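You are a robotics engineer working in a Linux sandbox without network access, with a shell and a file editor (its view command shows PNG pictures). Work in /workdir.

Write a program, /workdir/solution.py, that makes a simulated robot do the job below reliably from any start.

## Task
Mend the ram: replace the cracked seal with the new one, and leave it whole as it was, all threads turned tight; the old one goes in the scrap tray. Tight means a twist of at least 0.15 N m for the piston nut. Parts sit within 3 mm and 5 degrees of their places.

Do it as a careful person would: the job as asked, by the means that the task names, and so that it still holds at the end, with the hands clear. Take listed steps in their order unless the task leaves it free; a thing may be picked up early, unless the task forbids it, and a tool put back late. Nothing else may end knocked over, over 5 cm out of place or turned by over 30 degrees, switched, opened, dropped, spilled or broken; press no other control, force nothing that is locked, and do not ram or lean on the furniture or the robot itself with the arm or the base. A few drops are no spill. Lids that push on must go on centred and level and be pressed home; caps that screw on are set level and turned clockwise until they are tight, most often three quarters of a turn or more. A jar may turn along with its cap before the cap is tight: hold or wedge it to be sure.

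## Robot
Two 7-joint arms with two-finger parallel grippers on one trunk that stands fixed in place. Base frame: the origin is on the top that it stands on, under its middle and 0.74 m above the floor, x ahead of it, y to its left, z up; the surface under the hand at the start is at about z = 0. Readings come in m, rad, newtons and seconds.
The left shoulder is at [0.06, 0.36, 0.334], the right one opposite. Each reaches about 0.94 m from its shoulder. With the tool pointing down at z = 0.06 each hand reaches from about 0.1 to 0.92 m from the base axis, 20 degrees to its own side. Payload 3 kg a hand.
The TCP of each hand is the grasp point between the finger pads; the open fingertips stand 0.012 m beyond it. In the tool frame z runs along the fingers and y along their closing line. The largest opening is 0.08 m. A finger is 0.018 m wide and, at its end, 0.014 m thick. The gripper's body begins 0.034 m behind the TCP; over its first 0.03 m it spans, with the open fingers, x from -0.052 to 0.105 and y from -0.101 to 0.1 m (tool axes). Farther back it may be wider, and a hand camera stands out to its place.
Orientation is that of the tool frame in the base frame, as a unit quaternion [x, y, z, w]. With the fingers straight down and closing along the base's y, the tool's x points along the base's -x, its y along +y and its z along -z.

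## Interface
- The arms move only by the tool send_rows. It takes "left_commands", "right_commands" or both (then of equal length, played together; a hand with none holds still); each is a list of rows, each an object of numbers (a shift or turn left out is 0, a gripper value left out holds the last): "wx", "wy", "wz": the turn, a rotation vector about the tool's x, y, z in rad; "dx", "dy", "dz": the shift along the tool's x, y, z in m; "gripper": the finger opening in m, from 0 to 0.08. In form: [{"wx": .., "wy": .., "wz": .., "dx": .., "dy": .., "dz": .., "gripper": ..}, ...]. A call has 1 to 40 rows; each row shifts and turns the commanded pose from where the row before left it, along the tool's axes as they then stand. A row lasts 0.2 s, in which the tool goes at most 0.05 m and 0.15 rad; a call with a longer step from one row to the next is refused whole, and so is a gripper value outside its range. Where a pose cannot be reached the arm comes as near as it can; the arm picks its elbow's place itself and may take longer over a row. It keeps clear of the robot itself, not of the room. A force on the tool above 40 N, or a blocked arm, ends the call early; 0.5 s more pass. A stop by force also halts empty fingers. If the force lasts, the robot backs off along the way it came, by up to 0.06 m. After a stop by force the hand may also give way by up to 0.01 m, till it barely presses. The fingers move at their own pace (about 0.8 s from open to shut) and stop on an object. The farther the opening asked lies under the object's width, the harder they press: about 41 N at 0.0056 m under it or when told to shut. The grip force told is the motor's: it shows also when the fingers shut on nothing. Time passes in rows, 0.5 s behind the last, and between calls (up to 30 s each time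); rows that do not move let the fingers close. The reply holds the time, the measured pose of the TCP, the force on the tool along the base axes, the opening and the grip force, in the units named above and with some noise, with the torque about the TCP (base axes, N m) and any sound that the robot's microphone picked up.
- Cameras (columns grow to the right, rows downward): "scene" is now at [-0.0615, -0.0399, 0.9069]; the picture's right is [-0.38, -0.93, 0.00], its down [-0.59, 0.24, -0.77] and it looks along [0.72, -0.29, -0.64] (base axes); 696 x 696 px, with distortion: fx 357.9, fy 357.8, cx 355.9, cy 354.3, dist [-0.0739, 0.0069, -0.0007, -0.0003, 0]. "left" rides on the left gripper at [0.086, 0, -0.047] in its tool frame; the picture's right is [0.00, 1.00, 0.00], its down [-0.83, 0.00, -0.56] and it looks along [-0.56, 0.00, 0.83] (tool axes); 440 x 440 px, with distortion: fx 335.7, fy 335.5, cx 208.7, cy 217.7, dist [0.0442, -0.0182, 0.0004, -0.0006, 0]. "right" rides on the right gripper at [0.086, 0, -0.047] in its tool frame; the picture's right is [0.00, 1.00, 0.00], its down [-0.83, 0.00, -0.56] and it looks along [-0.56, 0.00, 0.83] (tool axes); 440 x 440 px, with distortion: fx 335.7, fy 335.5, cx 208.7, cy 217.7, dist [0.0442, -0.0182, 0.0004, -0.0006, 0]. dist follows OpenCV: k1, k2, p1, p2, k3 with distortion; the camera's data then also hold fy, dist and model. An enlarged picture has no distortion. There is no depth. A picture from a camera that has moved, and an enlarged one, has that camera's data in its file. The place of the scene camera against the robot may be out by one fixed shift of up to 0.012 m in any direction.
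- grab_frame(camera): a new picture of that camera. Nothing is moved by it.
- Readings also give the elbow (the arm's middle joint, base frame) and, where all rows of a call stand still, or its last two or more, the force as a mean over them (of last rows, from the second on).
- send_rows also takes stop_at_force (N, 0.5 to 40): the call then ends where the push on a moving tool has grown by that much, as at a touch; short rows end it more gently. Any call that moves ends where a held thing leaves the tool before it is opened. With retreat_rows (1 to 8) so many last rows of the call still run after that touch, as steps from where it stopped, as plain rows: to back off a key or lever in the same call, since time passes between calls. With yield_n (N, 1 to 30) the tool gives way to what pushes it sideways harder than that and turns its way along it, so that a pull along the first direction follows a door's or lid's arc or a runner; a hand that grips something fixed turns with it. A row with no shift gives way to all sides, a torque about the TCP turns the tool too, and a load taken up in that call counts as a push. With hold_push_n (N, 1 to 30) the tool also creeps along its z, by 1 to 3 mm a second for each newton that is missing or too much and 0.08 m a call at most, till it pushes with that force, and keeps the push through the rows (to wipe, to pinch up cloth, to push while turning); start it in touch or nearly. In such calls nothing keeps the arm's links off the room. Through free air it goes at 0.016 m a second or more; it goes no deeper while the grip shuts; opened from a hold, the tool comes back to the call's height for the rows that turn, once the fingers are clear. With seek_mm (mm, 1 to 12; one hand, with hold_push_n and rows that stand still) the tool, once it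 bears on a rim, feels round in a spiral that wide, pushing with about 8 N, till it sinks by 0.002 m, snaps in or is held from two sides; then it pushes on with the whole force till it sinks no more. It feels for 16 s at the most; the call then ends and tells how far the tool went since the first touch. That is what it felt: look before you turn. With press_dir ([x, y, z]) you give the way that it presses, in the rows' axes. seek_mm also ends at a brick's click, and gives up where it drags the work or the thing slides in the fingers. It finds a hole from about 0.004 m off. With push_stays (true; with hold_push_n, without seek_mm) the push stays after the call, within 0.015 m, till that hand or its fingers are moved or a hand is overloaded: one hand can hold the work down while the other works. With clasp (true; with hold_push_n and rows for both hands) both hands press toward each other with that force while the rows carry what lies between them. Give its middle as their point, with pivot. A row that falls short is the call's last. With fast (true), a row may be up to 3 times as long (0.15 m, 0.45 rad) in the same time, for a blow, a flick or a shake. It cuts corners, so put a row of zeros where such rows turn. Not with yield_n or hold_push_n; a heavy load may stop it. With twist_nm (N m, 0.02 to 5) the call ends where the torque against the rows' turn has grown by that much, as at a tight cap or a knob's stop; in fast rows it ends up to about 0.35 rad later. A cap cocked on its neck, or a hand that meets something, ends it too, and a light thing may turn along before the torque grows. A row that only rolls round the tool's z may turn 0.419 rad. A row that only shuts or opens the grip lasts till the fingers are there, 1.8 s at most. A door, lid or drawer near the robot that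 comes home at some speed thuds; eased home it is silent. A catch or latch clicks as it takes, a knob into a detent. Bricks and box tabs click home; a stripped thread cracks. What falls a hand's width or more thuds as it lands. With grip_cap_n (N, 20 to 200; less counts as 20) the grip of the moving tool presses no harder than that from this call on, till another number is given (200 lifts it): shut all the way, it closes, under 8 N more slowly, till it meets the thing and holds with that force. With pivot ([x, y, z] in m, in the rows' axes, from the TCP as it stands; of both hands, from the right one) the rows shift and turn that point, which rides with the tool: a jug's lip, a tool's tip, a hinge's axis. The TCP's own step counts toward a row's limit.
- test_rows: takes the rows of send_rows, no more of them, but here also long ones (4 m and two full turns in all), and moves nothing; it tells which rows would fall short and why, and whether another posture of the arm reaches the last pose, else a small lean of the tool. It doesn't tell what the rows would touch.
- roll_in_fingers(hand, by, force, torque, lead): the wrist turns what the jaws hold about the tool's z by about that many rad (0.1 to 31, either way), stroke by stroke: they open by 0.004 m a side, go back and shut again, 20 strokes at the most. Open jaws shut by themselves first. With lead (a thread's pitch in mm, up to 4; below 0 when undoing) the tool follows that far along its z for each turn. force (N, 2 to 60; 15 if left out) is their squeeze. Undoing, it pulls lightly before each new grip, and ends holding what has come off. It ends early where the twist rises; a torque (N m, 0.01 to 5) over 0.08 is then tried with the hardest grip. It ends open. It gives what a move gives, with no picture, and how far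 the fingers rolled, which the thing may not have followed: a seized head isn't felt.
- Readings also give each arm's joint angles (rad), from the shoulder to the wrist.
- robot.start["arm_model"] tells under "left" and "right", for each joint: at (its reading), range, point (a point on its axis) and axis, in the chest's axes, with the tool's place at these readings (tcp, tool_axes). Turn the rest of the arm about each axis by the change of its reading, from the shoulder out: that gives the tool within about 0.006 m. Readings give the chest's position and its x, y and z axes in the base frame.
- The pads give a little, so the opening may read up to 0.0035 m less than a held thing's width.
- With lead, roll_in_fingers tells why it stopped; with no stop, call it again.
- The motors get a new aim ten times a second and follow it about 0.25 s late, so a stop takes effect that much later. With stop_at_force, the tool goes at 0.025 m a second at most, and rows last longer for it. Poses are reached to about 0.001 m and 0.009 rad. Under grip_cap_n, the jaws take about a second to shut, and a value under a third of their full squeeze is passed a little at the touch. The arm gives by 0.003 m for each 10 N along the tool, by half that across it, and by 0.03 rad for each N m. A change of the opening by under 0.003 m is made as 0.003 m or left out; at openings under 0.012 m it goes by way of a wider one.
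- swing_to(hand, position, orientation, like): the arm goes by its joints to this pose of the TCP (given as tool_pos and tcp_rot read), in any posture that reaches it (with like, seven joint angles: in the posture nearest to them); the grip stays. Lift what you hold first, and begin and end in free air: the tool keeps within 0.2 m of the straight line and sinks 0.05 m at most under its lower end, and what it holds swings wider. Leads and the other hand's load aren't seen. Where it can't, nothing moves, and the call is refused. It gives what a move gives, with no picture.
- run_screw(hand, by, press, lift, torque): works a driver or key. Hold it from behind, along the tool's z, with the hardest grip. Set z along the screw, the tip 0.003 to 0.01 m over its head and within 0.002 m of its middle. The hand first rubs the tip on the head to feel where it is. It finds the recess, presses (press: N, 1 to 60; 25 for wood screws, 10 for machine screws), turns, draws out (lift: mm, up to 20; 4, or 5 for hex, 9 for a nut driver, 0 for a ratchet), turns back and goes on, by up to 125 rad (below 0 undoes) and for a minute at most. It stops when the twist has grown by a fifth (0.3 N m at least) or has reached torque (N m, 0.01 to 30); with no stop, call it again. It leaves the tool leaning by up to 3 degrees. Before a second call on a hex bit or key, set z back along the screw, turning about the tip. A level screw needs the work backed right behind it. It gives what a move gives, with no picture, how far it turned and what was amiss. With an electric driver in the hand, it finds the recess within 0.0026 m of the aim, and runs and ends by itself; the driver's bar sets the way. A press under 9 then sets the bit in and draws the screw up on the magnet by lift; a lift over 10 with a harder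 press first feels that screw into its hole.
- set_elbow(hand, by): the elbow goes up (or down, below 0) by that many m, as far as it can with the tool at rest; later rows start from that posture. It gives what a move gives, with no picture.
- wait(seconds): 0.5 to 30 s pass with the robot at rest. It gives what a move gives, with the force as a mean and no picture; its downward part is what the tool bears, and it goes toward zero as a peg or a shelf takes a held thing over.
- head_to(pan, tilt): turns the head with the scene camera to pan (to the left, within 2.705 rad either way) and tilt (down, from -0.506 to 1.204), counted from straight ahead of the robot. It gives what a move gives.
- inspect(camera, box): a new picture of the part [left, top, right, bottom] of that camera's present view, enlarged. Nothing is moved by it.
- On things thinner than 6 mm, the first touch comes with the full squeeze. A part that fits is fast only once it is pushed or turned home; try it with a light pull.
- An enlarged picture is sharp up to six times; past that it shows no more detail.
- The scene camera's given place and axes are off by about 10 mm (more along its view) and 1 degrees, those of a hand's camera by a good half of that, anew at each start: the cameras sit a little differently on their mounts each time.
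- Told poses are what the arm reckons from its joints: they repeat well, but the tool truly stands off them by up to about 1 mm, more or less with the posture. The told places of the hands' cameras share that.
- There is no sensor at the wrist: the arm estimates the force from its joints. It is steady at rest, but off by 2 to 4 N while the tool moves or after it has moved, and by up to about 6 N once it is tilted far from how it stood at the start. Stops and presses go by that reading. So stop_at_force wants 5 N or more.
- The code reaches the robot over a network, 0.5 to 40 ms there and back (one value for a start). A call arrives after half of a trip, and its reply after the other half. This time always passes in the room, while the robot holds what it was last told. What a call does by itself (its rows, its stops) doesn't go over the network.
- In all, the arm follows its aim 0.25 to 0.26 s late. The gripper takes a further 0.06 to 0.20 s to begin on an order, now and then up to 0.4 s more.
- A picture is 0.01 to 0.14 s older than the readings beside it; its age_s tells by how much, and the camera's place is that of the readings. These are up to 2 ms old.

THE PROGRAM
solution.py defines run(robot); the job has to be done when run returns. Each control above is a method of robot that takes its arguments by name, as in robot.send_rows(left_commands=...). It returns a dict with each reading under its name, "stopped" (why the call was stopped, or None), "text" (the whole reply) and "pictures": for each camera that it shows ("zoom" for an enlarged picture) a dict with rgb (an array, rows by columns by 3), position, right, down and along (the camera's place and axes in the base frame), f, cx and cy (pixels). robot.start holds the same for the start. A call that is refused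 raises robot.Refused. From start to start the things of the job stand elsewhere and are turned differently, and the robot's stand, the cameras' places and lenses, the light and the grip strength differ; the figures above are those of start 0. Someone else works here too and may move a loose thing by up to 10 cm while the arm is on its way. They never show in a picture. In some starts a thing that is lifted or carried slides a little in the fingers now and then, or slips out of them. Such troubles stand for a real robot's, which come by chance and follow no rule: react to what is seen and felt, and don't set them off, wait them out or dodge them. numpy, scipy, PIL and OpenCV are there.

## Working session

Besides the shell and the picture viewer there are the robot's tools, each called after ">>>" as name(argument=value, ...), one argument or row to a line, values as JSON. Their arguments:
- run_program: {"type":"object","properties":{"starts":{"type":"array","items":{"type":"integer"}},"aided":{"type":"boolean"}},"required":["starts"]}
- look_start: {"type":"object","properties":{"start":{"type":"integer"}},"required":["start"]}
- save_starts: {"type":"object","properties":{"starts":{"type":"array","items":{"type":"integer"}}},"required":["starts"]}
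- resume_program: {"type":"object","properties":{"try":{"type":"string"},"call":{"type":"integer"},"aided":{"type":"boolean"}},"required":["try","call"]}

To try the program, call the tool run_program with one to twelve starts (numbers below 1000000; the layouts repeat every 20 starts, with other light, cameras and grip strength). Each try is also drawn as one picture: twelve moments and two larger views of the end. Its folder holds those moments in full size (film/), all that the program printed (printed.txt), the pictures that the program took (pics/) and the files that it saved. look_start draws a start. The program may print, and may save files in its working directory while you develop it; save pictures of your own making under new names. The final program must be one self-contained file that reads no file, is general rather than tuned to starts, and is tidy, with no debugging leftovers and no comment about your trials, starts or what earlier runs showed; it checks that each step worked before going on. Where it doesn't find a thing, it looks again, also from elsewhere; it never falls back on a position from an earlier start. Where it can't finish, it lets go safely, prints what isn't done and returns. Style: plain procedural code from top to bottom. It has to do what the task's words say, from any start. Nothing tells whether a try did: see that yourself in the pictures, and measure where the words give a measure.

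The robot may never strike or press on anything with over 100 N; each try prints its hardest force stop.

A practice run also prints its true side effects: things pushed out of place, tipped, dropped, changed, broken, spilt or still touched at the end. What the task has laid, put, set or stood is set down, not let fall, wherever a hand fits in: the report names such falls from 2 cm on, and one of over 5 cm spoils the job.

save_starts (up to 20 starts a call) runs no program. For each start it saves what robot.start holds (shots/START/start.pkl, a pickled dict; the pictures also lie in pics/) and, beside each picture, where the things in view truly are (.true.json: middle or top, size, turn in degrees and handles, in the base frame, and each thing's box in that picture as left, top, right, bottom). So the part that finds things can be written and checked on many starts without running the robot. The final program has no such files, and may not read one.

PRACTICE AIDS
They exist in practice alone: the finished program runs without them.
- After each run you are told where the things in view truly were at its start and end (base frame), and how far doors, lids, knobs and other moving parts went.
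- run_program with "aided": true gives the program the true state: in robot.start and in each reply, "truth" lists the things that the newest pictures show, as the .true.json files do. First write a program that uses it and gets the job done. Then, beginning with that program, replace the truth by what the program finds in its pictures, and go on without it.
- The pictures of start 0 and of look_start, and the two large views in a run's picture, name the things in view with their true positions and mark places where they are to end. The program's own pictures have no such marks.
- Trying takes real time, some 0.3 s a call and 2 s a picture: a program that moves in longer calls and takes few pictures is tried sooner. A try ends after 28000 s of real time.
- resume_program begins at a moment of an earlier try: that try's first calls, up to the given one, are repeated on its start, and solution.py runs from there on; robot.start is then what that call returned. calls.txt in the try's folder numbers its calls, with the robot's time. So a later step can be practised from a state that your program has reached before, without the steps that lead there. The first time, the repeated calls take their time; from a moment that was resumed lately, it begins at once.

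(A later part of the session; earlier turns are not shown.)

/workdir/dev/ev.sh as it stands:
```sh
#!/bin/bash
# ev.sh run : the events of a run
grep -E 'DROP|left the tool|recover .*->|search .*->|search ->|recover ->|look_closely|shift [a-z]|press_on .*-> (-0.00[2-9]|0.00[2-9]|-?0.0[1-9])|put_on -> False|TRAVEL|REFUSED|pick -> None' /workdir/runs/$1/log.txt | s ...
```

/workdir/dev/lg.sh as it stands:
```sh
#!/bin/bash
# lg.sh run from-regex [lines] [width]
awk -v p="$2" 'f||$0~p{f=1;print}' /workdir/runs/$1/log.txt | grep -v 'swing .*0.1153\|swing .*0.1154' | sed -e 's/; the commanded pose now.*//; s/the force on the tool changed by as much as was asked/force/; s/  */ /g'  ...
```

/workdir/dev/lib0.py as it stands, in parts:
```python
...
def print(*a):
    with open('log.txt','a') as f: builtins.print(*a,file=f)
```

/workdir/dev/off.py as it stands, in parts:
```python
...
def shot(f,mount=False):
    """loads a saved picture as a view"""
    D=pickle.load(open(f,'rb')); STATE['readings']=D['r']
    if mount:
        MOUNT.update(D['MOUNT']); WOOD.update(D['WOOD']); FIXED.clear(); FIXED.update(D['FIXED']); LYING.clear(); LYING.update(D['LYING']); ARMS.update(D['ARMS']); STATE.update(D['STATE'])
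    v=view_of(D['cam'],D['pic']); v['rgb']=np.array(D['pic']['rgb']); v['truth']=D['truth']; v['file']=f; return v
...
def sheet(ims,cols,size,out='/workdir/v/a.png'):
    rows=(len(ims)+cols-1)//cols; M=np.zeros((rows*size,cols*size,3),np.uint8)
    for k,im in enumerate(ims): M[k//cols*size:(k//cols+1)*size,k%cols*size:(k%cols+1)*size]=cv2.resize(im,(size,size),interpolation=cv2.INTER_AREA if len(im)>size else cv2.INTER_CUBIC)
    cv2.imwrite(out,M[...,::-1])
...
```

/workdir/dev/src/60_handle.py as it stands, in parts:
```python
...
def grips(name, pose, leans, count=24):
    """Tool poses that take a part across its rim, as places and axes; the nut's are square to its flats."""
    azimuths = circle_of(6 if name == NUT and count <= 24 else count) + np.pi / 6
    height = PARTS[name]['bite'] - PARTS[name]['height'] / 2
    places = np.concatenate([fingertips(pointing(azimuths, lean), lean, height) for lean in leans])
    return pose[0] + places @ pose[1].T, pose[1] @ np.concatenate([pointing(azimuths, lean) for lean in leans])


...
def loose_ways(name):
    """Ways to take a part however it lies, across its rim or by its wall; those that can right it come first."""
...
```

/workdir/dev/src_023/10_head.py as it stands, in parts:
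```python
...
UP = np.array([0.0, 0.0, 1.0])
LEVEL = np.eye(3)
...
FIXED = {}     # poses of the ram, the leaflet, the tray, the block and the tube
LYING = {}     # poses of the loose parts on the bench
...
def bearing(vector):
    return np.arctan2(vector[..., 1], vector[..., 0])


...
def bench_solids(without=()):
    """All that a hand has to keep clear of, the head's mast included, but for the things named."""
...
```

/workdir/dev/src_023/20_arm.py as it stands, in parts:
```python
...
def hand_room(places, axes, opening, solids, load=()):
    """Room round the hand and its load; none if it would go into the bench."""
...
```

```bash
cd /workdir && dev/lg.sh 024_start8 '^.[ ]*8[56]' 30 220; echo; dev/lg.sh 024_start3 '^.[ ]*60[0-9]' 24 220;  echo; dev/lg.sh 024_start13 '^.[ ]*11[0-9][0-9]' 44 220
```

```text
[ 85.8] spot #20 leaflet -> ([ 0.4246 -0.033 0. ] tilt0) 
[ 85.8] spot #20 tray -> ([ 0.5622 -0.4547 0. ] tilt0) 6s
[ 85.8] spot #20 block -> ([ 0.0381 -0.1644 0. ] tilt0) 
[ 85.8] spot #20 tube -> ([ 0.86 -0.28 0. ] tilt0) 
[ 85.8] search new seal [ 0.2771 -0.2189 0. ] @62
[ 91.3] find_flat (#27) new seal [ 0.2993 -0.078 0.005 ] -> (0.9433 ([ 0.2995 -0.078 0.005 ] tilt0)) TRUE [0.298, -0.079, 0.005] y129.0 t0 
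[ 91.3] find_lying (#27) new seal [ 0.2771 -0.2189 0. ] -> (0.9433 ([ 0.2995 -0.078 0.005 ] tilt0)) TRUE [0.298, -0.079, 0.005] y129.0 t0 
[ 109.1] find_flat (#28 #29) new seal [ 0.2997 -0.0789 0.005 ] -> (0.9391 ([ 0.2992 -0.0781 0.0051] tilt0)) TRUE [0.298, -0.079, 0.005] y129.0 t0 
[ 109.1] find_lying (#28 #29) new seal [ 0.2995 -0.078 0.005 ] -> (0.9391 ([ 0.2992 -0.0781 0.0051] tilt0)) TRUE [0.298, -0.079, 0.005] y129.0 t0 
[ 109.1] look_closely new seal [ 0.2995 -0.078 0.005 ] -> (0.9391 ([ 0.2992 -0.0781 0.0051] tilt0)) TRUE [0.298, -0.079, 0.005] y129.0 t0 18s
[ 109.1] search -> None TRUE [0.298, -0.079, 0.005] y129.0 t0 26s
[ 109.1] survey -> None 133s
[ 109.1] strip piston nut @75
[ 115.9] first_reached (<left c0.2 az45 l0 [ 0.2771 -0.2189 0.1655]> <left c0.4 az105 l0 [ 0.2771 -0.2189 0.1655]> ..6) -> <left c0.2 az45 l0 [ 0.2771 -0.2189 0.1655]> 6s
[ 116.8] find_nut #30 ([ 0.2767 -0.219 0. ] tilt0) -> ([ 0.2775 -0.2183 0.1594] tilt0) 
[ 124.5] close_on left piston nut ([ 0.2767 -0.219 0.1575] tilt0) -> True TRUE [0.276, -0.219, 0.157] y-45.0 t0 p[ 0.2765 -0.2184 0.1654] op0.0183 F[0.9, 3.9, 1.7] 12s
[ 124.5] grip_nut -> (<left c0.2 az45 l0 [ 0.2767 -0.219 0.1655]> 0.0000) 20s
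[ 187.3] #89 roll_in_fingers: fingers rolled: -15.533 | strokes: 6 p[ 0.2764 -0.2184 0.1697] q7 1.88 op0.0295 TRUE [0.276, -0.219, 0.162] y125.0 t0
[ 260.1] #90 roll_in_fingers: fingers rolled: -15.708 | strokes: 6 p[ 0.2761 -0.2186 0.1743] q7 1.89 op0.0295 TRUE [0.276, -0.219, 0.166] y-55.0 t0
[ 304.0] #91 roll_in_fingers: fingers rolled: -9.25 | strokes: 4 | stopped: it has come off its thread and is still held p[ 0.2756 -0.2189 0.1817] q7 1.74 op0.0186 TRUE [0.276, -0.219, 0.173] y116.0 t1
[ 309.1] park left None @94
[ 312.2] DROP piston nut at [ 0.2764 -0.2184 0.1959] TRUE [0.276, -0.219, 0.168] y-49.0 t0
[ 312.2] TRAVEL FAILED left [ 0.4201 -0.1798 0.0649] [ 0.796 0.6915 0.1956 1.8108 -0.1949 0.6558 -0.998 ] at [ 0.3331 -0.2039 0.196 ] [ 0.571 0.463 0.599 1.897 -0.337 0.881 -0.963]
[ 312.2] first_reached (<left c1.4 az60 l0 [ 0.4201 -0.1798 0.0149]> <left c1.5 az30 l0 [ 0.4202 -0.1799 0.0149]> ..273) -> None 
[ 312.2] park -> False p[ 0.3331 -0.2039 0.196 ] op0.0 F[1.6, -2.1, -0.3] 3s
[ 312.2] recover piston nut [ 0.3331 -0.2039 0.196 ] @97
[ 317.3] first_reached (<left c0.1 az45 l0 [ 0.2771 -0.2189 0.1655]> <left c0.1 az105 l0 [ 0.2771 -0.2189 0.1655]> ..6) -> <left c0.1 az45 l0 [ 0.2771 -0.2189 0.1655]> 
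[ 318.2] find_nut #31 ([ 0.2767 -0.2191 0. ] tilt0) -> ([ 0.2767 -0.2191 0.1692] tilt0) 
[ 318.2] recover -> None TRUE [0.276, -0.219, 0.168] y-49.0 t0 5s
[ 319.9] first_reached (<left c0.1 az45 l0 [ 0.2771 -0.2189 0.1655]> <left c0.1 az105 l0 [ 0.2771 -0.2189 0.1655]> ..6) -> <left c0.1 az45 l0 [ 0.2771 -0.2189 0.1655]> 

[ 604.3] park left None @324
[ 607.4] DROP backing ring at [ 0.2904 -0.1965 0.21 ] TRUE [0.29, -0.201, 0.103] y-92.0 t13
[ 607.4] TRAVEL FAILED left [0.2724 0.1523 0.0669] [ 0.4752 0.1846 -0.0352 2.7608 1.0781 0.9247 0.2315] at [ 0.2847 -0.0923 0.2091] [ 1.056 0.012 -0.07 2.498 1.452 0.686 0.909]
[ 607.4] first_reached (<left c4.0 az-135 l48 [0.2724 0.1523 0.0169]> <left c4.1 az-75 l48 [0.3592 0.1532 0.0169]> ..33) -> None 4s
[ 607.4] park -> False p[ 0.2847 -0.0923 0.2091] op0.0 F[-1.9, -1.4, -1.0] 4s
[ 607.4] recover backing ring [ 0.2847 -0.0923 0.2091] @327
[ 609.6] search backing ring [ 0.2847 -0.0923 0.2091] @329
[ 615.2] swing left ([0.1151 0.8477 0.4068] tilt174) -> True p[0.1157 0.8477 0.4067] op0.0799 F[-1.8, -0.8, -1.7] 5s
[ 632.8] find_lying (#59 #60) backing ring [0.261 0.0726 0.007 ] -> (0.0000 None) TRUE [0.29, -0.201, 0.103] y-92.0 t13 
[ 632.8] look_closely backing ring [0.261 0.0726 0.007 ] -> (0.0000 None) TRUE [0.29, -0.201, 0.103] y-92.0 t13 16s
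[ 644.4] swing right ([-0.1369 -0.8391 0.1668] tilt132) -> True p[-0.1353 -0.839 0.1669] op0.0798 F[-2.5, -1.5, 1.3] 11s
[ 649.6] find_flat (#61 #62) backing ring [-0.2151 -0.773 0.003 ] -> (0.5302 ([-0.2139 -0.7678 0.003 ] tilt0)) TRUE [0.29, -0.201, 0.103] y-92.0 t13 
[ 649.6] find_lying (#61 #62) backing ring [-0.1884 -0.7876 0.007 ] -> (0.6641 ([-0.2097 -0.7772 0.0255] tilt90)) TRUE [0.29, -0.201, 0.103] y-92.0 t13 12s
[ 649.6] look_closely backing ring [-0.1884 -0.7876 0.007 ] -> (0.6641 ([-0.2097 -0.7772 0.0255] tilt90)) TRUE [0.29, -0.201, 0.103] y-92.0 t13 30s
[ 668.5] swing right ([ 0.1151 -0.8477 0.4068] tilt174) -> True p[ 0.1158 -0.8474 0.4069] op0.0798 F[-1.7, -0.9, 2.9] 15s
[ 685.2] find_flat (#63 #64) backing ring [ 0.3174 -0.1878 0.003 ] -> (0.0000 None) TRUE [0.29, -0.201, 0.103] y-92.0 t13 
[ 685.2] find_lying (#63 #64) backing ring [ 0.3337 -0.2207 0.007 ] -> (0.6471 ([ 0.3162 -0.1911 0.0252] tilt90)) TRUE [0.29, -0.201, 0.103] y-92.0 t13 4s
[ 685.2] look_closely backing ring [ 0.3337 -0.2207 0.007 ] -> (0.6471 ([ 0.3162 -0.1911 0.0252] tilt90)) TRUE [0.29, -0.201, 0.103] y-92.0 t13 35s
[ 700.1] find_flat (#65 #66) backing ring [ 0.4263 -0.2709 0.003 ] -> (0.0000 None) TRUE [0.29, -0.201, 0.103] y-92.0 t13 
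[ 700.1] find_lying (#65 #66) backing ring [ 0.3792 -0.2442 0.007 ] -> (0.5348 ([ 0.4248 -0.2574 0.0255] tilt90)) TRUE [0.29, -0.201, 0.103] y-92.0 t13 
[ 700.1] look_closely backing ring [ 0.3792 -0.2442 0.007 ] -> (0.5348 ([ 0.4248 -0.2574 0.0255] tilt90)) TRUE [0.29, -0.201, 0.103] y-92.0 t13 16s
[ 700.1] search -> None TRUE [0.29, -0.201, 0.103] y-92.0 t13 104s
[ 700.1] recover -> None TRUE [0.29, -0.201, 0.103] y-92.0 t13 106s
[ 700.1] strip -> None TRUE [0.29, -0.201, 0.103] y-92.0 t13 137s

[1104.4] find_flat (#86 #87) piston plate [ 0.541 -0.177 0.005] -> (0.9346 ([ 0.5409 -0.177 0.005 ] tilt0)) TRUE [0.541, -0.176, 0.005] y9.0 t0 
[1104.4] find_lying (#86 #87) piston plate [ 0.5357 -0.1747 0.007 ] -> (0.9346 ([ 0.5409 -0.177 0.005 ] tilt0)) TRUE [0.541, -0.176, 0.005] y9.0 t0 3s
[1104.4] look_closely piston plate [ 0.5357 -0.1747 0.007 ] -> (0.9346 ([ 0.5409 -0.177 0.005 ] tilt0)) TRUE [0.541, -0.176, 0.005] y9.0 t0 16s
[1104.4] search -> None TRUE [0.541, -0.176, 0.005] y9.0 t0 22s
[1104.4] recover -> None TRUE [0.541, -0.176, 0.005] y9.0 t0 37s
[1104.4] pick piston plate (<right c0.5 az75 l48 [ 0.5401 -0.1798 0.0167]> <right c0.6 az90 l48 [ 0.5409 -0.1799 0.0167]> ..11) @625
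[1121.5] first_reached (<right c0.5 az75 l48 [ 0.5401 -0.1798 0.0167]> <right c0.6 az90 l48 [ 0.5409 -0.1799 0.0167]> ..11) -> <right c0.5 az75 l48 [ 0.5401 -0.1798 0.0167]> 12s
[1121.5] find_flat (#88) piston plate [ 0.5409 -0.177 0.005 ] -> (0.9318 ([ 0.5406 -0.1774 0.005 ] tilt0)) TRUE [0.541, -0.176, 0.005] y9.0 t0 
[1129.7] close_on right piston plate ([ 0.5406 -0.1774 0.005 ] tilt0) -> True TRUE [0.541, -0.176, 0.005] y10.0 t0 p[ 0.5398 -0.1801 0.0171] op0.0478 F[3.1, -1.2, 0.0] 5s
[1131.2] pick -> right TRUE [0.541, -0.176, 0.054] y10.0 t0 21s
[1131.2] put_on piston plate @639
[1134.4] first_reached (<right c0.3 az90 l48 [ 0.5495 -0.0636 0.1236]> <right c0.3 az75 l48 [ 0.5488 -0.0635 0.1236]> ..24) -> <right c0.3 az90 l48 [ 0.5495 -0.0636 0.1236]> 4s
[1134.4] find_held #89 piston plate ([ 0.5495 -0.0606 0.186 ] tilt0) -> (0.8581 ([ 0.5487 -0.06 0.1858] tilt0)) TRUE [0.549, -0.059, 0.186] y24.0 t0 
[1136.7] find_held #90 piston plate ([ 0.5497 -0.0612 0.182 ] tilt0) -> (0.8851 ([ 0.5495 -0.061 0.1818] tilt0)) TRUE [0.55, -0.06, 0.182] y24.0 t0 
[1141.8] line_up right piston plate -> True TRUE [0.551, -0.061, 0.183] y25.0 t0 p[ 0.551 -0.0653 0.1945] op0.0478 F[0.9, -2.0, -2.4] 9s
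[1150.6] bear_down right 0.0705 5 -> -0.0001 TRUE [0.55, -0.061, 0.112] y25.0 t0 p[ 0.5501 -0.0648 0.124 ] op0.0478 F[1.1, 4.8, -3.2] 11s
[1150.6] thread_on right piston plate 0.1115 -> True TRUE [0.55, -0.061, 0.112] y25.0 t0 p[ 0.5501 -0.0648 0.124 ] op0.0478 F[1.1, 4.8, -3.2] 11s
[1157.8] bear_down right 0.0090 10 -> -0.0001 p[ 0.5501 -0.0647 0.1316] op0.0389 F[2.8, -1.2, -0.8] 7s
[1159.5] press_on right piston plate 10 -> -0.0001 TRUE [0.55, -0.06, 0.112] y25.0 t0 p[ 0.5507 -0.0646 0.2052] op0.0389 F[0.9, -2.4, -1.8] 14s
[1159.5] put_on -> True TRUE [0.55, -0.06, 0.112] y25.0 t0 42s
[1159.5] mount -> None TRUE [0.55, -0.06, 0.112] y25.0 t0 115s
[1159.5] mount buffer ring @660
[1159.5] shift buffer ring (right 0.8378) @660
[1167.8] END 1418s real 664 calls 90 pictures 67s cpu 279 MB
```

```bash
cd /workdir && dev/lg.sh 024_start8 'DROP backing ring at \\[ 0.279' 22 230; echo;  dev/lg.sh 024_start16 'pull_off cracked' 24 200; echo; dev/ev.sh 024_start13 160 | grep -n -i 'buffer' | head -12
```

```text
[ 861.8] DROP backing ring at [ 0.2795 -0.2185 0.1973] TRUE [0.272, -0.216, 0.105] y-98.0 t26
[ 861.8] TRAVEL FAILED right [ 0.2795 -0.2185 0.1973] [ 0.558 -0.0817 -0.0013 2.5687 0.0209 1.4905 0.023 ] at [ 0.279 -0.2185 0.1967] [ 0.691 -0.086 -0.134 2.573 0.014 1.484 0.037]
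[ 861.8] first_reached (<right c0.5 az-150 l48 [ 0.2795 -0.2185 0.1083]> <right c0.5 az-135 l48 [ 0.279 -0.2179 0.1083]> ..16) -> None 4s
[ 861.8] put_on -> False TRUE [0.272, -0.216, 0.105] y-98.0 t26 4s
[ 861.8] recover backing ring [ 0.279 -0.2185 0.1967] @499
[ 867.9] first_reached (<right c0.2 az-150 l48 [ 0.2796 -0.2185 0.1084]> <right c0.2 az-135 l48 [ 0.2792 -0.2179 0.1084]> ..16) -> <right c0.2 az-150 l48 [ 0.2796 -0.2185 0.1084]> 
[ 880.8] bear_down right 0.0847 10 -> -0.0003 p[ 0.2805 -0.218 0.1128] op0.0409 F[-0.3, -1.4, 2.4] 10s
[ 882.7] press_on right backing ring 10 -> -0.0003 TRUE [0.273, -0.212, 0.105] y-95.0 t28 p[ 0.279 -0.218 0.2018] op0.0409 F[1.3, -1.5, -0.1] 12s
[ 882.7] recover -> None TRUE [0.273, -0.212, 0.105] y-95.0 t28 17s
[ 882.7] mount -> None TRUE [0.273, -0.212, 0.105] y-95.0 t28 29s
[ 882.7] mount guide ring @512
[ 882.7] pick guide ring (<right c0.3 az165 l48 [ 0.3338 -0.4511 0.0168]> <right c0.3 az150 l48 [ 0.3335 -0.4518 0.0168]> ..16) @512
[ 887.2] first_reached (<right c0.3 az165 l48 [ 0.3338 -0.4511 0.0168]> <right c0.3 az150 l48 [ 0.3335 -0.4518 0.0168]> ..16) -> <right c0.3 az165 l48 [ 0.3338 -0.4511 0.0168]> 
[ 887.2] find_flat (#69) guide ring [ 0.331 -0.4504 0.0041] -> (0.8956 ([ 0.3313 -0.4503 0.0042] tilt0)) TRUE [0.33, -0.45, 0.004] y-91.0 t0 
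[ 895.3] close_on right guide ring ([ 0.3313 -0.4503 0.0042] tilt0) -> True TRUE [0.329, -0.449, 0.004] y-94.0 t0 p[ 0.3336 -0.4509 0.0174] op0.048 F[0.8, -0.5, 0.1] 4s
[ 896.8] pick -> right TRUE [0.329, -0.45, 0.053] y-94.0 t1 10s
[ 896.8] put_on guide ring @525
[ 900.2] first_reached (<right c0.5 az-150 l48 [ 0.2792 -0.2188 0.1152]> <right c0.5 az-135 l48 [ 0.2788 -0.2183 0.1152]> ..16) -> <right c0.5 az-150 l48 [ 0.2792 -0.2188 0.1152]> 4s
[ 900.2] find_held #70 guide ring ([ 0.2779 -0.2193 0.1853] tilt0) -> (0.9609 ([ 0.2763 -0.2209 0.1858] tilt0)) TRUE [0.275, -0.221, 0.185] y-49.0 t0 
[ 907.1] find_held #71 guide ring ([ 0.2774 -0.2194 0.1307] tilt0) -> (0.9194 ([ 0.2776 -0.2194 0.1306] tilt0)) TRUE [0.277, -0.219, 0.13] y-48.0 t0 
[ 911.9] line_up right guide ring -> True TRUE [0.276, -0.219, 0.13] y-48.0 t0 p[ 0.2807 -0.2164 0.1431] op0.048 F[2.7, -1.9, -0.1] 12s
[ 914.2] #541 send_rows: stopped in row 9 (right hand): force

[ 568.7] pull_off cracked seal @275
[ 584.8] first_reached (<right c1.3 az165 l70 [ 0.284 -0.1501 0.0626]>) -> <right c1.3 az165 l70 [ 0.284 -0.1501 0.0626]> 13s
[ 593.8] swing left ([ 0.2718 -0.1463 0.1975] tilt122) -> True p[ 0.2718 -0.1465 0.1974] op0.0651 F[1.8, 0.5, 1.3] 8s
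[ 613.5] close_on left cracked seal ([ 0.2766 -0.1478 0.087 ] tilt0) -> True TRUE [0.276, -0.148, 0.087] y-45.0 t0 p[ 0.2703 -0.1465 0.0978] op0.0496 F[1.8, -0.9, 0.6] 66s
[ 625.9] pull_off -> left TRUE [0.275, -0.148, 0.184] y-52.0 t37 144s
[ 625.9] tray_grip -> (left 0.0000) 
[ 625.9] park left (left 0.0000) @312
[ 636.2] #314 send_rows: heard: thud, thud
[ 637.5] #315 send_rows: heard: thud
[ 637.5] DROP cracked seal at [0.3343 0.4524 0.33 ] TRUE [0.638, 0.625, -0.661] y156.0 t64
[ 637.5] TRAVEL FAILED left [0.3343 0.4524 0.0698] [-0.3826 0.3437 -0.0021 2.456 0.1056 1.2174 0.052 ] at [0.3361 0.4527 0.2302] [ 0.377 -0.052 -0.768 2.426 0.072 1.632 0.113]
[ 637.5] first_reached (<left c6.9 az-150 l50 [0.3343 0.4524 0.0198]> <left c7.0 az-120 l50 [0.3325 0.4542 0.0198]> ..31) -> None 17s
[ 637.5] park -> False p[0.3361 0.4527 0.2302] op0.0 F[-1.7, -0.6, 3.5] 18s
[ 637.5] recover cracked seal [0.3361 0.4527 0.2302] @315
[ 640.6] search cracked seal [0.3361 0.4527 0.2302] @317
[ 657.0] swing right ([0.2118 0.0206 0.1777] tilt170) -> True p[0.2119 0.02 0.1777] op0.0798 F[-0.5, 0.5, 0.1] 4s
[ 658.1] find_flat (#50 #51) cracked seal [ 0.17 -0.0364 0.005 ] -> (0.4263 ([ 0.1648 -0.0406 0.005 ] tilt0)) TRUE [0.638, 0.625, -0.661] y156.0 t64 
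[ 658.1] find_lying (#50 #51) cracked seal [0.1722 0.01 0.007 ] -> (0.6317 ([ 0.169 -0.0348 0.0258] tilt90)) TRUE [0.638, 0.625, -0.661] y156.0 t64 4s
[ 658.1] look_closely cracked seal [0.1722 0.01 0.007 ] -> (0.6317 ([ 0.169 -0.0348 0.0258] tilt90)) TRUE [0.638, 0.625, -0.661] y156.0 t64 18s
[ 682.9] find_flat (#52 #53) cracked seal [ 0.1948 -0.1748 0.005 ] -> (0.2742 ([ 0.1918 -0.1717 0.005 ] tilt0)) TRUE [0.638, 0.625, -0.661] y156.0 t64 
[ 682.9] find_lying (#52 #53) cracked seal [ 0.2065 -0.132 0.007 ] -> (0.5739 ([ 0.1959 -0.1611 0.0251] tilt90)) TRUE [0.638, 0.625, -0.661] y156.0 t64 3s
[ 682.9] look_closely cracked seal [ 0.2065 -0.132 0.007 ] -> (0.5739 ([ 0.1959 -0.1611 0.0251] tilt90)) TRUE [0.638, 0.625, -0.661] y156.0 t64 27s
[ 704.4] find_flat (#54 #55) cracked seal [ 0.4947 -0.3584 0.005 ] -> (0.0000 None) TRUE [0.638, 0.625, -0.661] y156.0 t64 
[ 704.4] find_lying (#54 #55) cracked seal [ 0.476 -0.3575 0.007 ] -> (0.2023 ([ 0.4968 -0.3561 0.0255] tilt90)) TRUE [0.638, 0.625, -0.661] y156.0 t64 

14:[543.2] DROP buffer ring at [0.542 -0.082 0.198] TRUE [0.33, -0.415, 0.019] y47.0 t90
15:[560.1] press_on right buffer ring 10 -> -0.004 TRUE [1.742, 0.179, -0.721] y-146.0 t90
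16:[579.5] look_closely buffer ring [0.474 -0.048 0.007 ] -> (0.000 None) TRUE [1.742, 0.179, -0.721] y-146.0 t90
17:[593.9] look_closely buffer ring [-0.173 -0.792 0.007] -> (0.000 None) TRUE [1.742, 0.179, -0.721] y-146.0 t90
18:[614.0] look_closely buffer ring [0.652 -0.065 0.007 ] -> (0.697 ([0.692 -0.066 0.018] tilt90)) TRUE [1.742, 0.179, -0.721] y-146.0 t90
33:[1159.5] shift buffer ring (right 0.837) @660
```

```bash
cd /workdir && grep -h 'pull_off ->' runs/02[2-4]_start*/log.txt | sed 's/  */ /g' | cut -c1-100; for d in runs/02[34]_start*; do echo $d $(grep -h 'first_reached.*-> <' $d/log.txt | grep -v '0.0[89][0-9]*\]>  *[0-9]*s*$' | sed 's/.*-> <//' | awk '{gsub("c","",$2); if ($2+0>4.5) printf "%s:%s ", $1, $2}'); done; grep -c DROP runs/024*/log.txt
```

```text
[ 891.7] pull_off -> right TRUE [0.55, -0.06, 0.087] y0.0 t0 73s
[ 550.1] pull_off -> left TRUE [0.29, -0.198, 0.184] y-96.0 t33 86s
[ 728.8] pull_off -> left TRUE [0.275, -0.148, 0.186] y-44.0 t38 107s
[ 576.4] pull_off -> right TRUE [0.55, -0.061, 0.187] y-8.0 t47 102s
[ 542.0] pull_off -> left TRUE [0.276, -0.147, 0.183] y-53.0 t35 95s
[ 570.1] pull_off -> left TRUE [0.276, -0.219, 0.186] y-45.0 t0 91s
[ 547.4] pull_off -> left TRUE [0.188, -0.15, 0.186] y-95.0 t27 76s
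[ 599.2] pull_off -> right TRUE [0.55, -0.059, 0.186] y0.0 t36 76s
[ 594.8] pull_off -> left TRUE [0.289, -0.199, 0.186] y-100.0 t38 87s
[ 673.3] pull_off -> left TRUE [0.55, -0.061, 0.186] y-3.0 t0 98s
[ 615.9] pull_off -> left TRUE [0.275, -0.147, 0.184] y-52.0 t31 119s
[ 598.6] pull_off -> left TRUE [0.276, -0.218, 0.186] y-45.0 t0 82s
[ 675.6] pull_off -> right TRUE [0.55, -0.06, 0.087] y0.0 t0 118s
[ 651.1] pull_off -> left TRUE [0.189, -0.149, 0.184] y-95.0 t26 94s
[ 795.8] pull_off -> right TRUE [0.551, -0.06, 0.186] y2.0 t39 130s
[ 625.9] pull_off -> left TRUE [0.275, -0.148, 0.184] y-52.0 t37 144s
[ 665.7] pull_off -> left TRUE [0.288, -0.001, 0.185] y-92.0 t30 127s
[ 756.0] pull_off -> left TRUE [0.291, -0.2, 0.185] y-96.0 t39 116s
[ 618.2] pull_off -> left TRUE [0.277, -0.218, 0.186] y-47.0 t0 94s
[ 799.9] pull_off -> left TRUE [0.29, -0.201, 0.186] y-91.0 t0 141s
runs/023_start0
runs/023_start1 left:4.6
runs/023_start11 left:4.8
runs/023_start12 left:11.7 right:5.2 left:11.3
runs/023_start14
runs/023_start4 left:5.6 left:5.1 left:5.2 left:5.9 left:5.0 left:6.2 left:6.0 left:5.5
runs/023_start6
runs/023_start7
runs/024_start13
runs/024_start16 left:4.7 left:4.8 left:5.0
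runs/024_start18
runs/024_start2
runs/024_start3 left:4.6
runs/024_start8
runs/024_start9
runs/024_start13/log.txt:7
runs/024_start16/log.txt:1
runs/024_start18/log.txt:4
runs/024_start2/log.txt:8
runs/024_start3/log.txt:2
runs/024_start8/log.txt:5
runs/024_start9/log.txt:3
```

```bash
cd /workdir && cat dev/off.py; cat pk.py; ls runs/024_start8 | head -100 | tr '\n' ' '
```

```text
"""offline helpers: load the sources, build a world from the truth"""
import glob,json,pickle,time,sys
for f in sorted(glob.glob('/workdir/dev/src/*.py')): exec(compile(open(f).read(),f,'exec'))
STATE.update({'above':0.0,'kept free':[],'random':np.random.default_rng(0)})
np.set_printoptions(precision=3,suppress=True,linewidth=220)
def world(i):
    st=pickle.load(open(f'/workdir/shots/{i}/start.pkl','rb'))
    for h in OTHER: load_arm(h,st)
    d={}
    for c in ('scene','left','right'):
        for t in json.load(open(f'/workdir/shots/{i}/pics/000_{c}.true.json'))['things']: d[t['name']]=t
    FIXED.clear(); LYING.clear(); STATE['on rod']=[NUT]+RINGS+[OLD_SEAL]
    P=lambda t:(np.array(t.get('centre',t.get('top')))*[1,1,0],turned(UP*np.radians(t['yaw'])))
    FIXED['ram']=P(d['piston nut']); FIXED['tray']=P(d['ram scrap']); c,R=P(d['leaflet']); FIXED['leaflet']=(c-R@[0,0.0965,0],R)
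    if 'seal block' in d: FIXED['block']=P(d['seal block'])
    LYING[NEW_SEAL]=(np.array(d['new seal']['centre']),LEVEL)
    return d

def shot(f,mount=False):
    """loads a saved picture as a view"""
    D=pickle.load(open(f,'rb')); STATE['readings']=D['r']
    if mount:
        MOUNT.update(D['MOUNT']); WOOD.update(D['WOOD']); FIXED.clear(); FIXED.update(D['FIXED']); LYING.clear(); LYING.update(D['LYING']); ARMS.update(D['ARMS']); STATE.update(D['STATE'])
    v=view_of(D['cam'],D['pic']); v['rgb']=np.array(D['pic']['rgb']); v['truth']=D['truth']; v['file']=f; return v
def truth(i):
    d={}
    for f in sorted(glob.glob(f'/workdir/ds/{i}/s*.pkl')):
        for t in pickle.load(open(f,'rb'))['truth']: d[t['name']]=t
    return d
def TP(t,z=0): return np.array(t.get('centre',t.get('top')))*[1,1,z],turned(UP*np.radians(t['yaw']))
def draw(v,items,scale=2,box=None):
    im=cv2.resize(v['rgb'],None,fx=scale,fy=scale,interpolation=cv2.INTER_CUBIC)
    for k,it in enumerate(items):
        pts=it[:,0] if it.ndim==3 else it
        for p in project(v,pts): cv2.circle(im,tuple(int(round(x*16)) for x in (p+0.5)*scale-0.5),16,[(0,255,0),(255,0,255),(0,255,255),(255,255,0),(255,0,0)][k%5],-1,cv2.LINE_AA,4)
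    if box is not None:
        c=((project(v,box[0])+0.5)*scale).astype(int); h=int(box[1]*pixels_per_metre(v,box[0])*scale)
        im=cv2.copyMakeBorder(im,h,h,h,h,cv2.BORDER_CONSTANT); c=np.clip(c,0,len(im)-2*h); im=im[c[1]:c[1]+2*h,c[0]:c[0]+2*h]
    return im
def sheet(ims,cols,size,out='/workdir/v/a.png'):
    rows=(len(ims)+cols-1)//cols; M=np.zeros((rows*size,cols*size,3),np.uint8)
    for k,im in enumerate(ims): M[k//cols*size:(k//cols+1)*size,k%cols*size:(k%cols+1)*size]=cv2.resize(im,(size,size),interpolation=cv2.INTER_AREA if len(im)>size else cv2.INTER_CUBIC)
    cv2.imwrite(out,M[...,::-1])
def fresh():
    for c in ('scene','left','right'): MOUNT[c]=np.zeros(6)

def setup(i):
    world(i); LYING.clear(); M,F,W,P=pickle.load(open(f'/workdir/dev/cal{i}.pkl','rb')); MOUNT.update(M); FIXED.update(F); WOOD.update(W)
    v=shot(sorted(glob.glob(f'/workdir/ds/{i}/s*.pkl'))[0])
    for h in OTHER: ARMS[h]['ram']=P[h]
    spots=bench_spots(v,0.03); STATE['bare']=spots[colour_shares(v,'wood',grid_round(np.zeros(3),0.06,0.01),spots)>0.9]
    LYING[NEW_SEAL]=pickle.load(open(f'/workdir/dev/seal{i}.pkl','rb')); STATE['hand']={}
    return v
def deg(w): return '%s %.1f az%.0f l%.0f'%(w['hand'][0],w['cost'],np.degrees(bearing(w['pose'][1][:,0])),np.degrees(np.arccos(-w['pose'][1][2,2])))
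#!/usr/bin/env python3
"""pk.py out cols size pkl... : montage of saved shots"""
import sys,pickle
from PIL import Image,ImageDraw
out,cols,size=sys.argv[1],int(sys.argv[2]),int(sys.argv[3]); fs=sys.argv[4:]
rows=(len(fs)+cols-1)//cols
im=Image.new('RGB',(cols*size,rows*size))
for i,f in enumerate(fs):
    a=Image.fromarray(pickle.load(open(f,'rb'))['pic']['rgb']).resize((size,size),Image.LANCZOS)
    ImageDraw.Draw(a).text((3,3),f.split('/')[-1][:-4],fill=(255,255,0))
    im.paste(a,((i%cols)*size,(i//cols)*size))
im.save(out)
calls.txt film film.png log.txt pics printed.txt s001_overview.pkl s002_spot.pkl s003_find_ram.pkl s004_overview.pkl s005_spot.pkl s006_spot.pkl s007_spot.pkl s008_spot.pkl s009_spot.pkl s010_calibrate_hand.pkl s011_calibrate_hand.pkl s012_calibrate_hand.pkl s013_calibrate_hand.pkl s014_calibrate_hand.pkl s015_calibrate_hand.pkl s016_calibrate_hand.pkl s017_calibrate_hand.pkl s018_overview.pkl s019_survey.pkl s020_overview.pkl s021_spot.pkl s022_spot.pkl s023_spot.pkl s024_spot.pkl s025_overview.pkl s026_overview.pkl s027_sightings.pkl s028_views_of.pkl s029_views_of.pkl s030_aim_at_rod.pkl s031_aim_at_rod.pkl s032_aim_at_rod.pkl s033_set_down.pkl s034_aim_at_rod.pkl s035_aim_at_rod.pkl s036_aim_at_rod.pkl s037_set_down.pkl s038_aim_at_rod.pkl s039_set_down.pkl s040_aim_at_rod.pkl s041_set_down.pkl s042_aim_at_rod.pkl s043_set_down.pkl s044_aim_at_rod.pkl s045_set_down.pkl s046_aim_at_rod.pkl s047_set_down.pkl s048_aim_at_rod.pkl s049_set_down.pkl s050_pick.pkl s051_over_tray.pkl s052_set_down.pkl s053_pick.pkl s054_aim_at_rod.pkl s055_overview.pkl s056_views_of.pkl s057_views_of.pkl s058_views_of.pkl s059_views_of.pkl s060_views_of.pkl s061_views_of.pkl s062_pick.pkl s063_set_down.pkl s064_pick.pkl s065_line_up.pkl s066_line_up.pkl s067_pick.pkl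 s068_aim_at_rod.pkl s069_pick.pkl s070_line_up.pkl s071_line_up.pkl s072_overview.pkl s073_views_of.pkl s074_views_of.pkl s075_pick.pkl s076_line_up.pkl s077_line_up.pkl s078_set_down.pkl s079_pick.pkl s080_line_up.pkl s081_line_up.pkl s082_set_down.pkl s083_pick.pkl s084_line_up.pkl s085_line_up.pkl s086_set_down.pkl s087_pick.pkl s088_line_up.pkl s089_line_up.pkl s090_set_down.pkl s091_pick.pkl s092_line_up.pkl s093_line_up.pkl s094_set_down.pkl 
```

```bash
cd /workdir && python pk.py v/a.png 3 440 runs/024_start8/s068* runs/024_start8/s070* runs/024_start8/s072* runs/024_start8/s046* runs/024_start8/s048*  runs/024_start8/s049*
```

```text
(no output)
```

View /workdir/v/a.png

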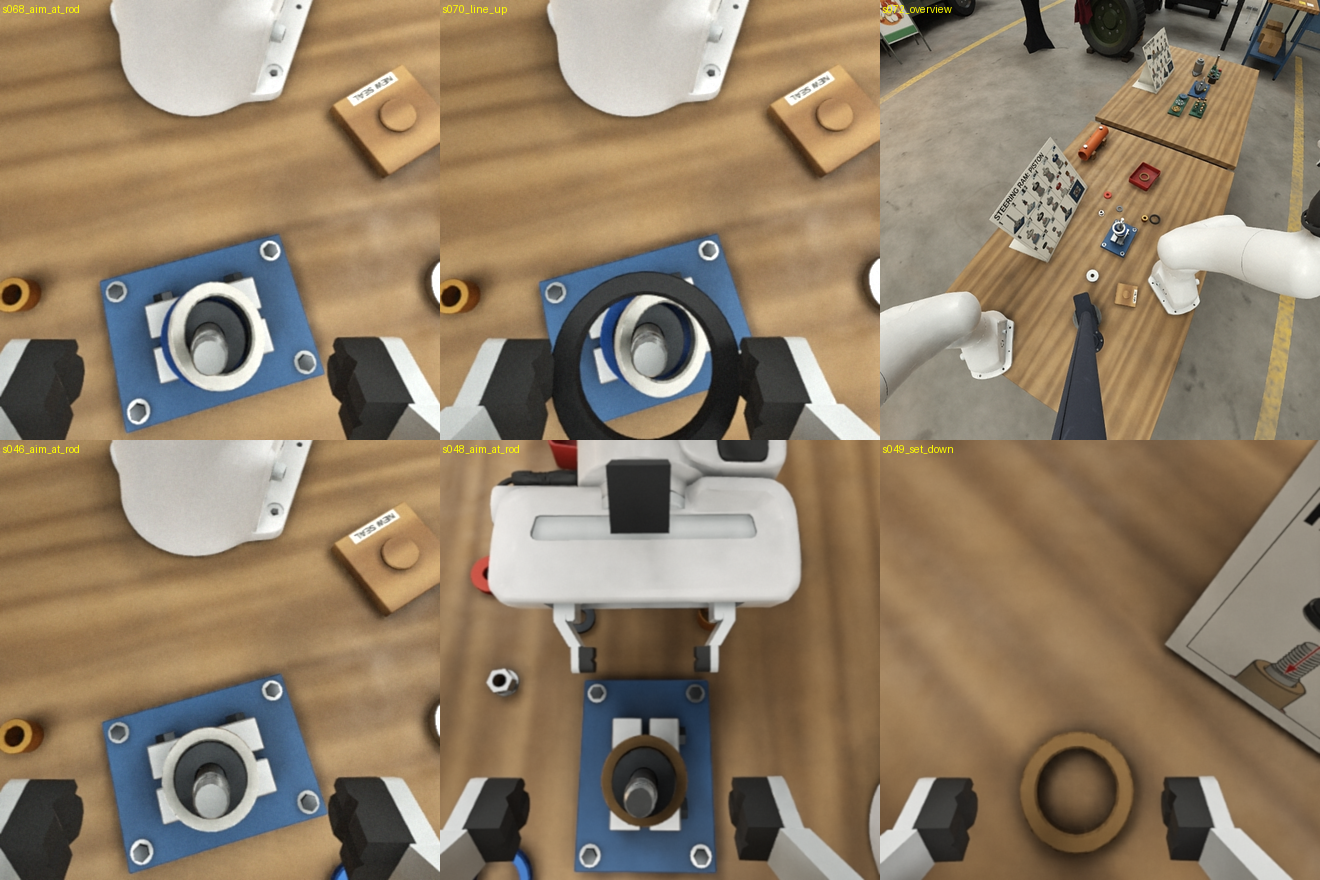

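```bash
cd /workdir && ls runs/024_start18/*.pkl | tail -4; cat > dev/t30.py <<'E'
exec(open('/workdir/dev/off.py').read())
fs=sorted(glob.glob('/workdir/runs/024_start18/s*.pkl')); v=shot(fs[-1],True)
name='piston plate'; LYING[name]=(np.array([0.297,0.205,0.005]),LEVEL)
print({k:(p[0],np.degrees(bearing(p[1][:,0])).round()) for k,p in FIXED.items()}); print({k:p[0] for k,p in LYING.items()})
print(len(loose_ways(name)))
places,axes=grips(name,(LYING[name][0]+UP*0.001,LEVEL),np.radians(np.arange(-24,73,12)),48)
for wo in ((),('leaflet',),('ram',),('stack',),('tray',),('block',),tuple(LYING)):
    r=hand_room(places,axes,0.063,bench_solids((name,)+wo)); print(wo,(r>0).sum(), r.max())
sheet([shot(f)['rgb'] for f in fs[-3:]],3,440)
E
python dev/t30.py
```

```text
runs/024_start18/s051_aim_at_rod.pkl
runs/024_start18/s052_overview.pkl
runs/024_start18/s053_views_of.pkl
runs/024_start18/s054_views_of.pkl
{'ram': (array([0.29 , 0.101, 0.   ]), np.float64(90.0)), 'leaflet': (array([0.514, 0.06 , 0.   ]), np.float64(-89.0)), 'tray': (array([ 0.172, -0.145,  0.   ]), np.float64(109.0)), 'block': (array([0.351, 0.251, 0.   ]), np.float64(-60.0)), 'tube': (array([ 0.668, -0.336,  0.   ]), np.float64(92.0))}
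{'new seal': array([ 0.36 , -0.029,  0.005]), 'piston nut': array([0.239, 0.242, 0.007]), 'thick washer': array([ 0.27 , -0.089,  0.003]), 'cushion sleeve': array([0.21 , 0.331, 0.01 ]), 'buffer ring': array([ 0.299, -0.179,  0.005]), 'piston plate': array([0.297, 0.205, 0.005])}
0
() 0 -0.0004062055621908934
('leaflet',) 0 -0.0004062055621908934
('ram',) 46 0.013926485954255156
('stack',) 0 -0.0004062055621908934
('tray',) 0 -0.0004062055621908934
('block',) 43 0.01631213347363141
('new seal', 'piston nut', 'thick washer', 'cushion sleeve', 'buffer ring', 'piston plate') 0 -0.0004062055621908934
```

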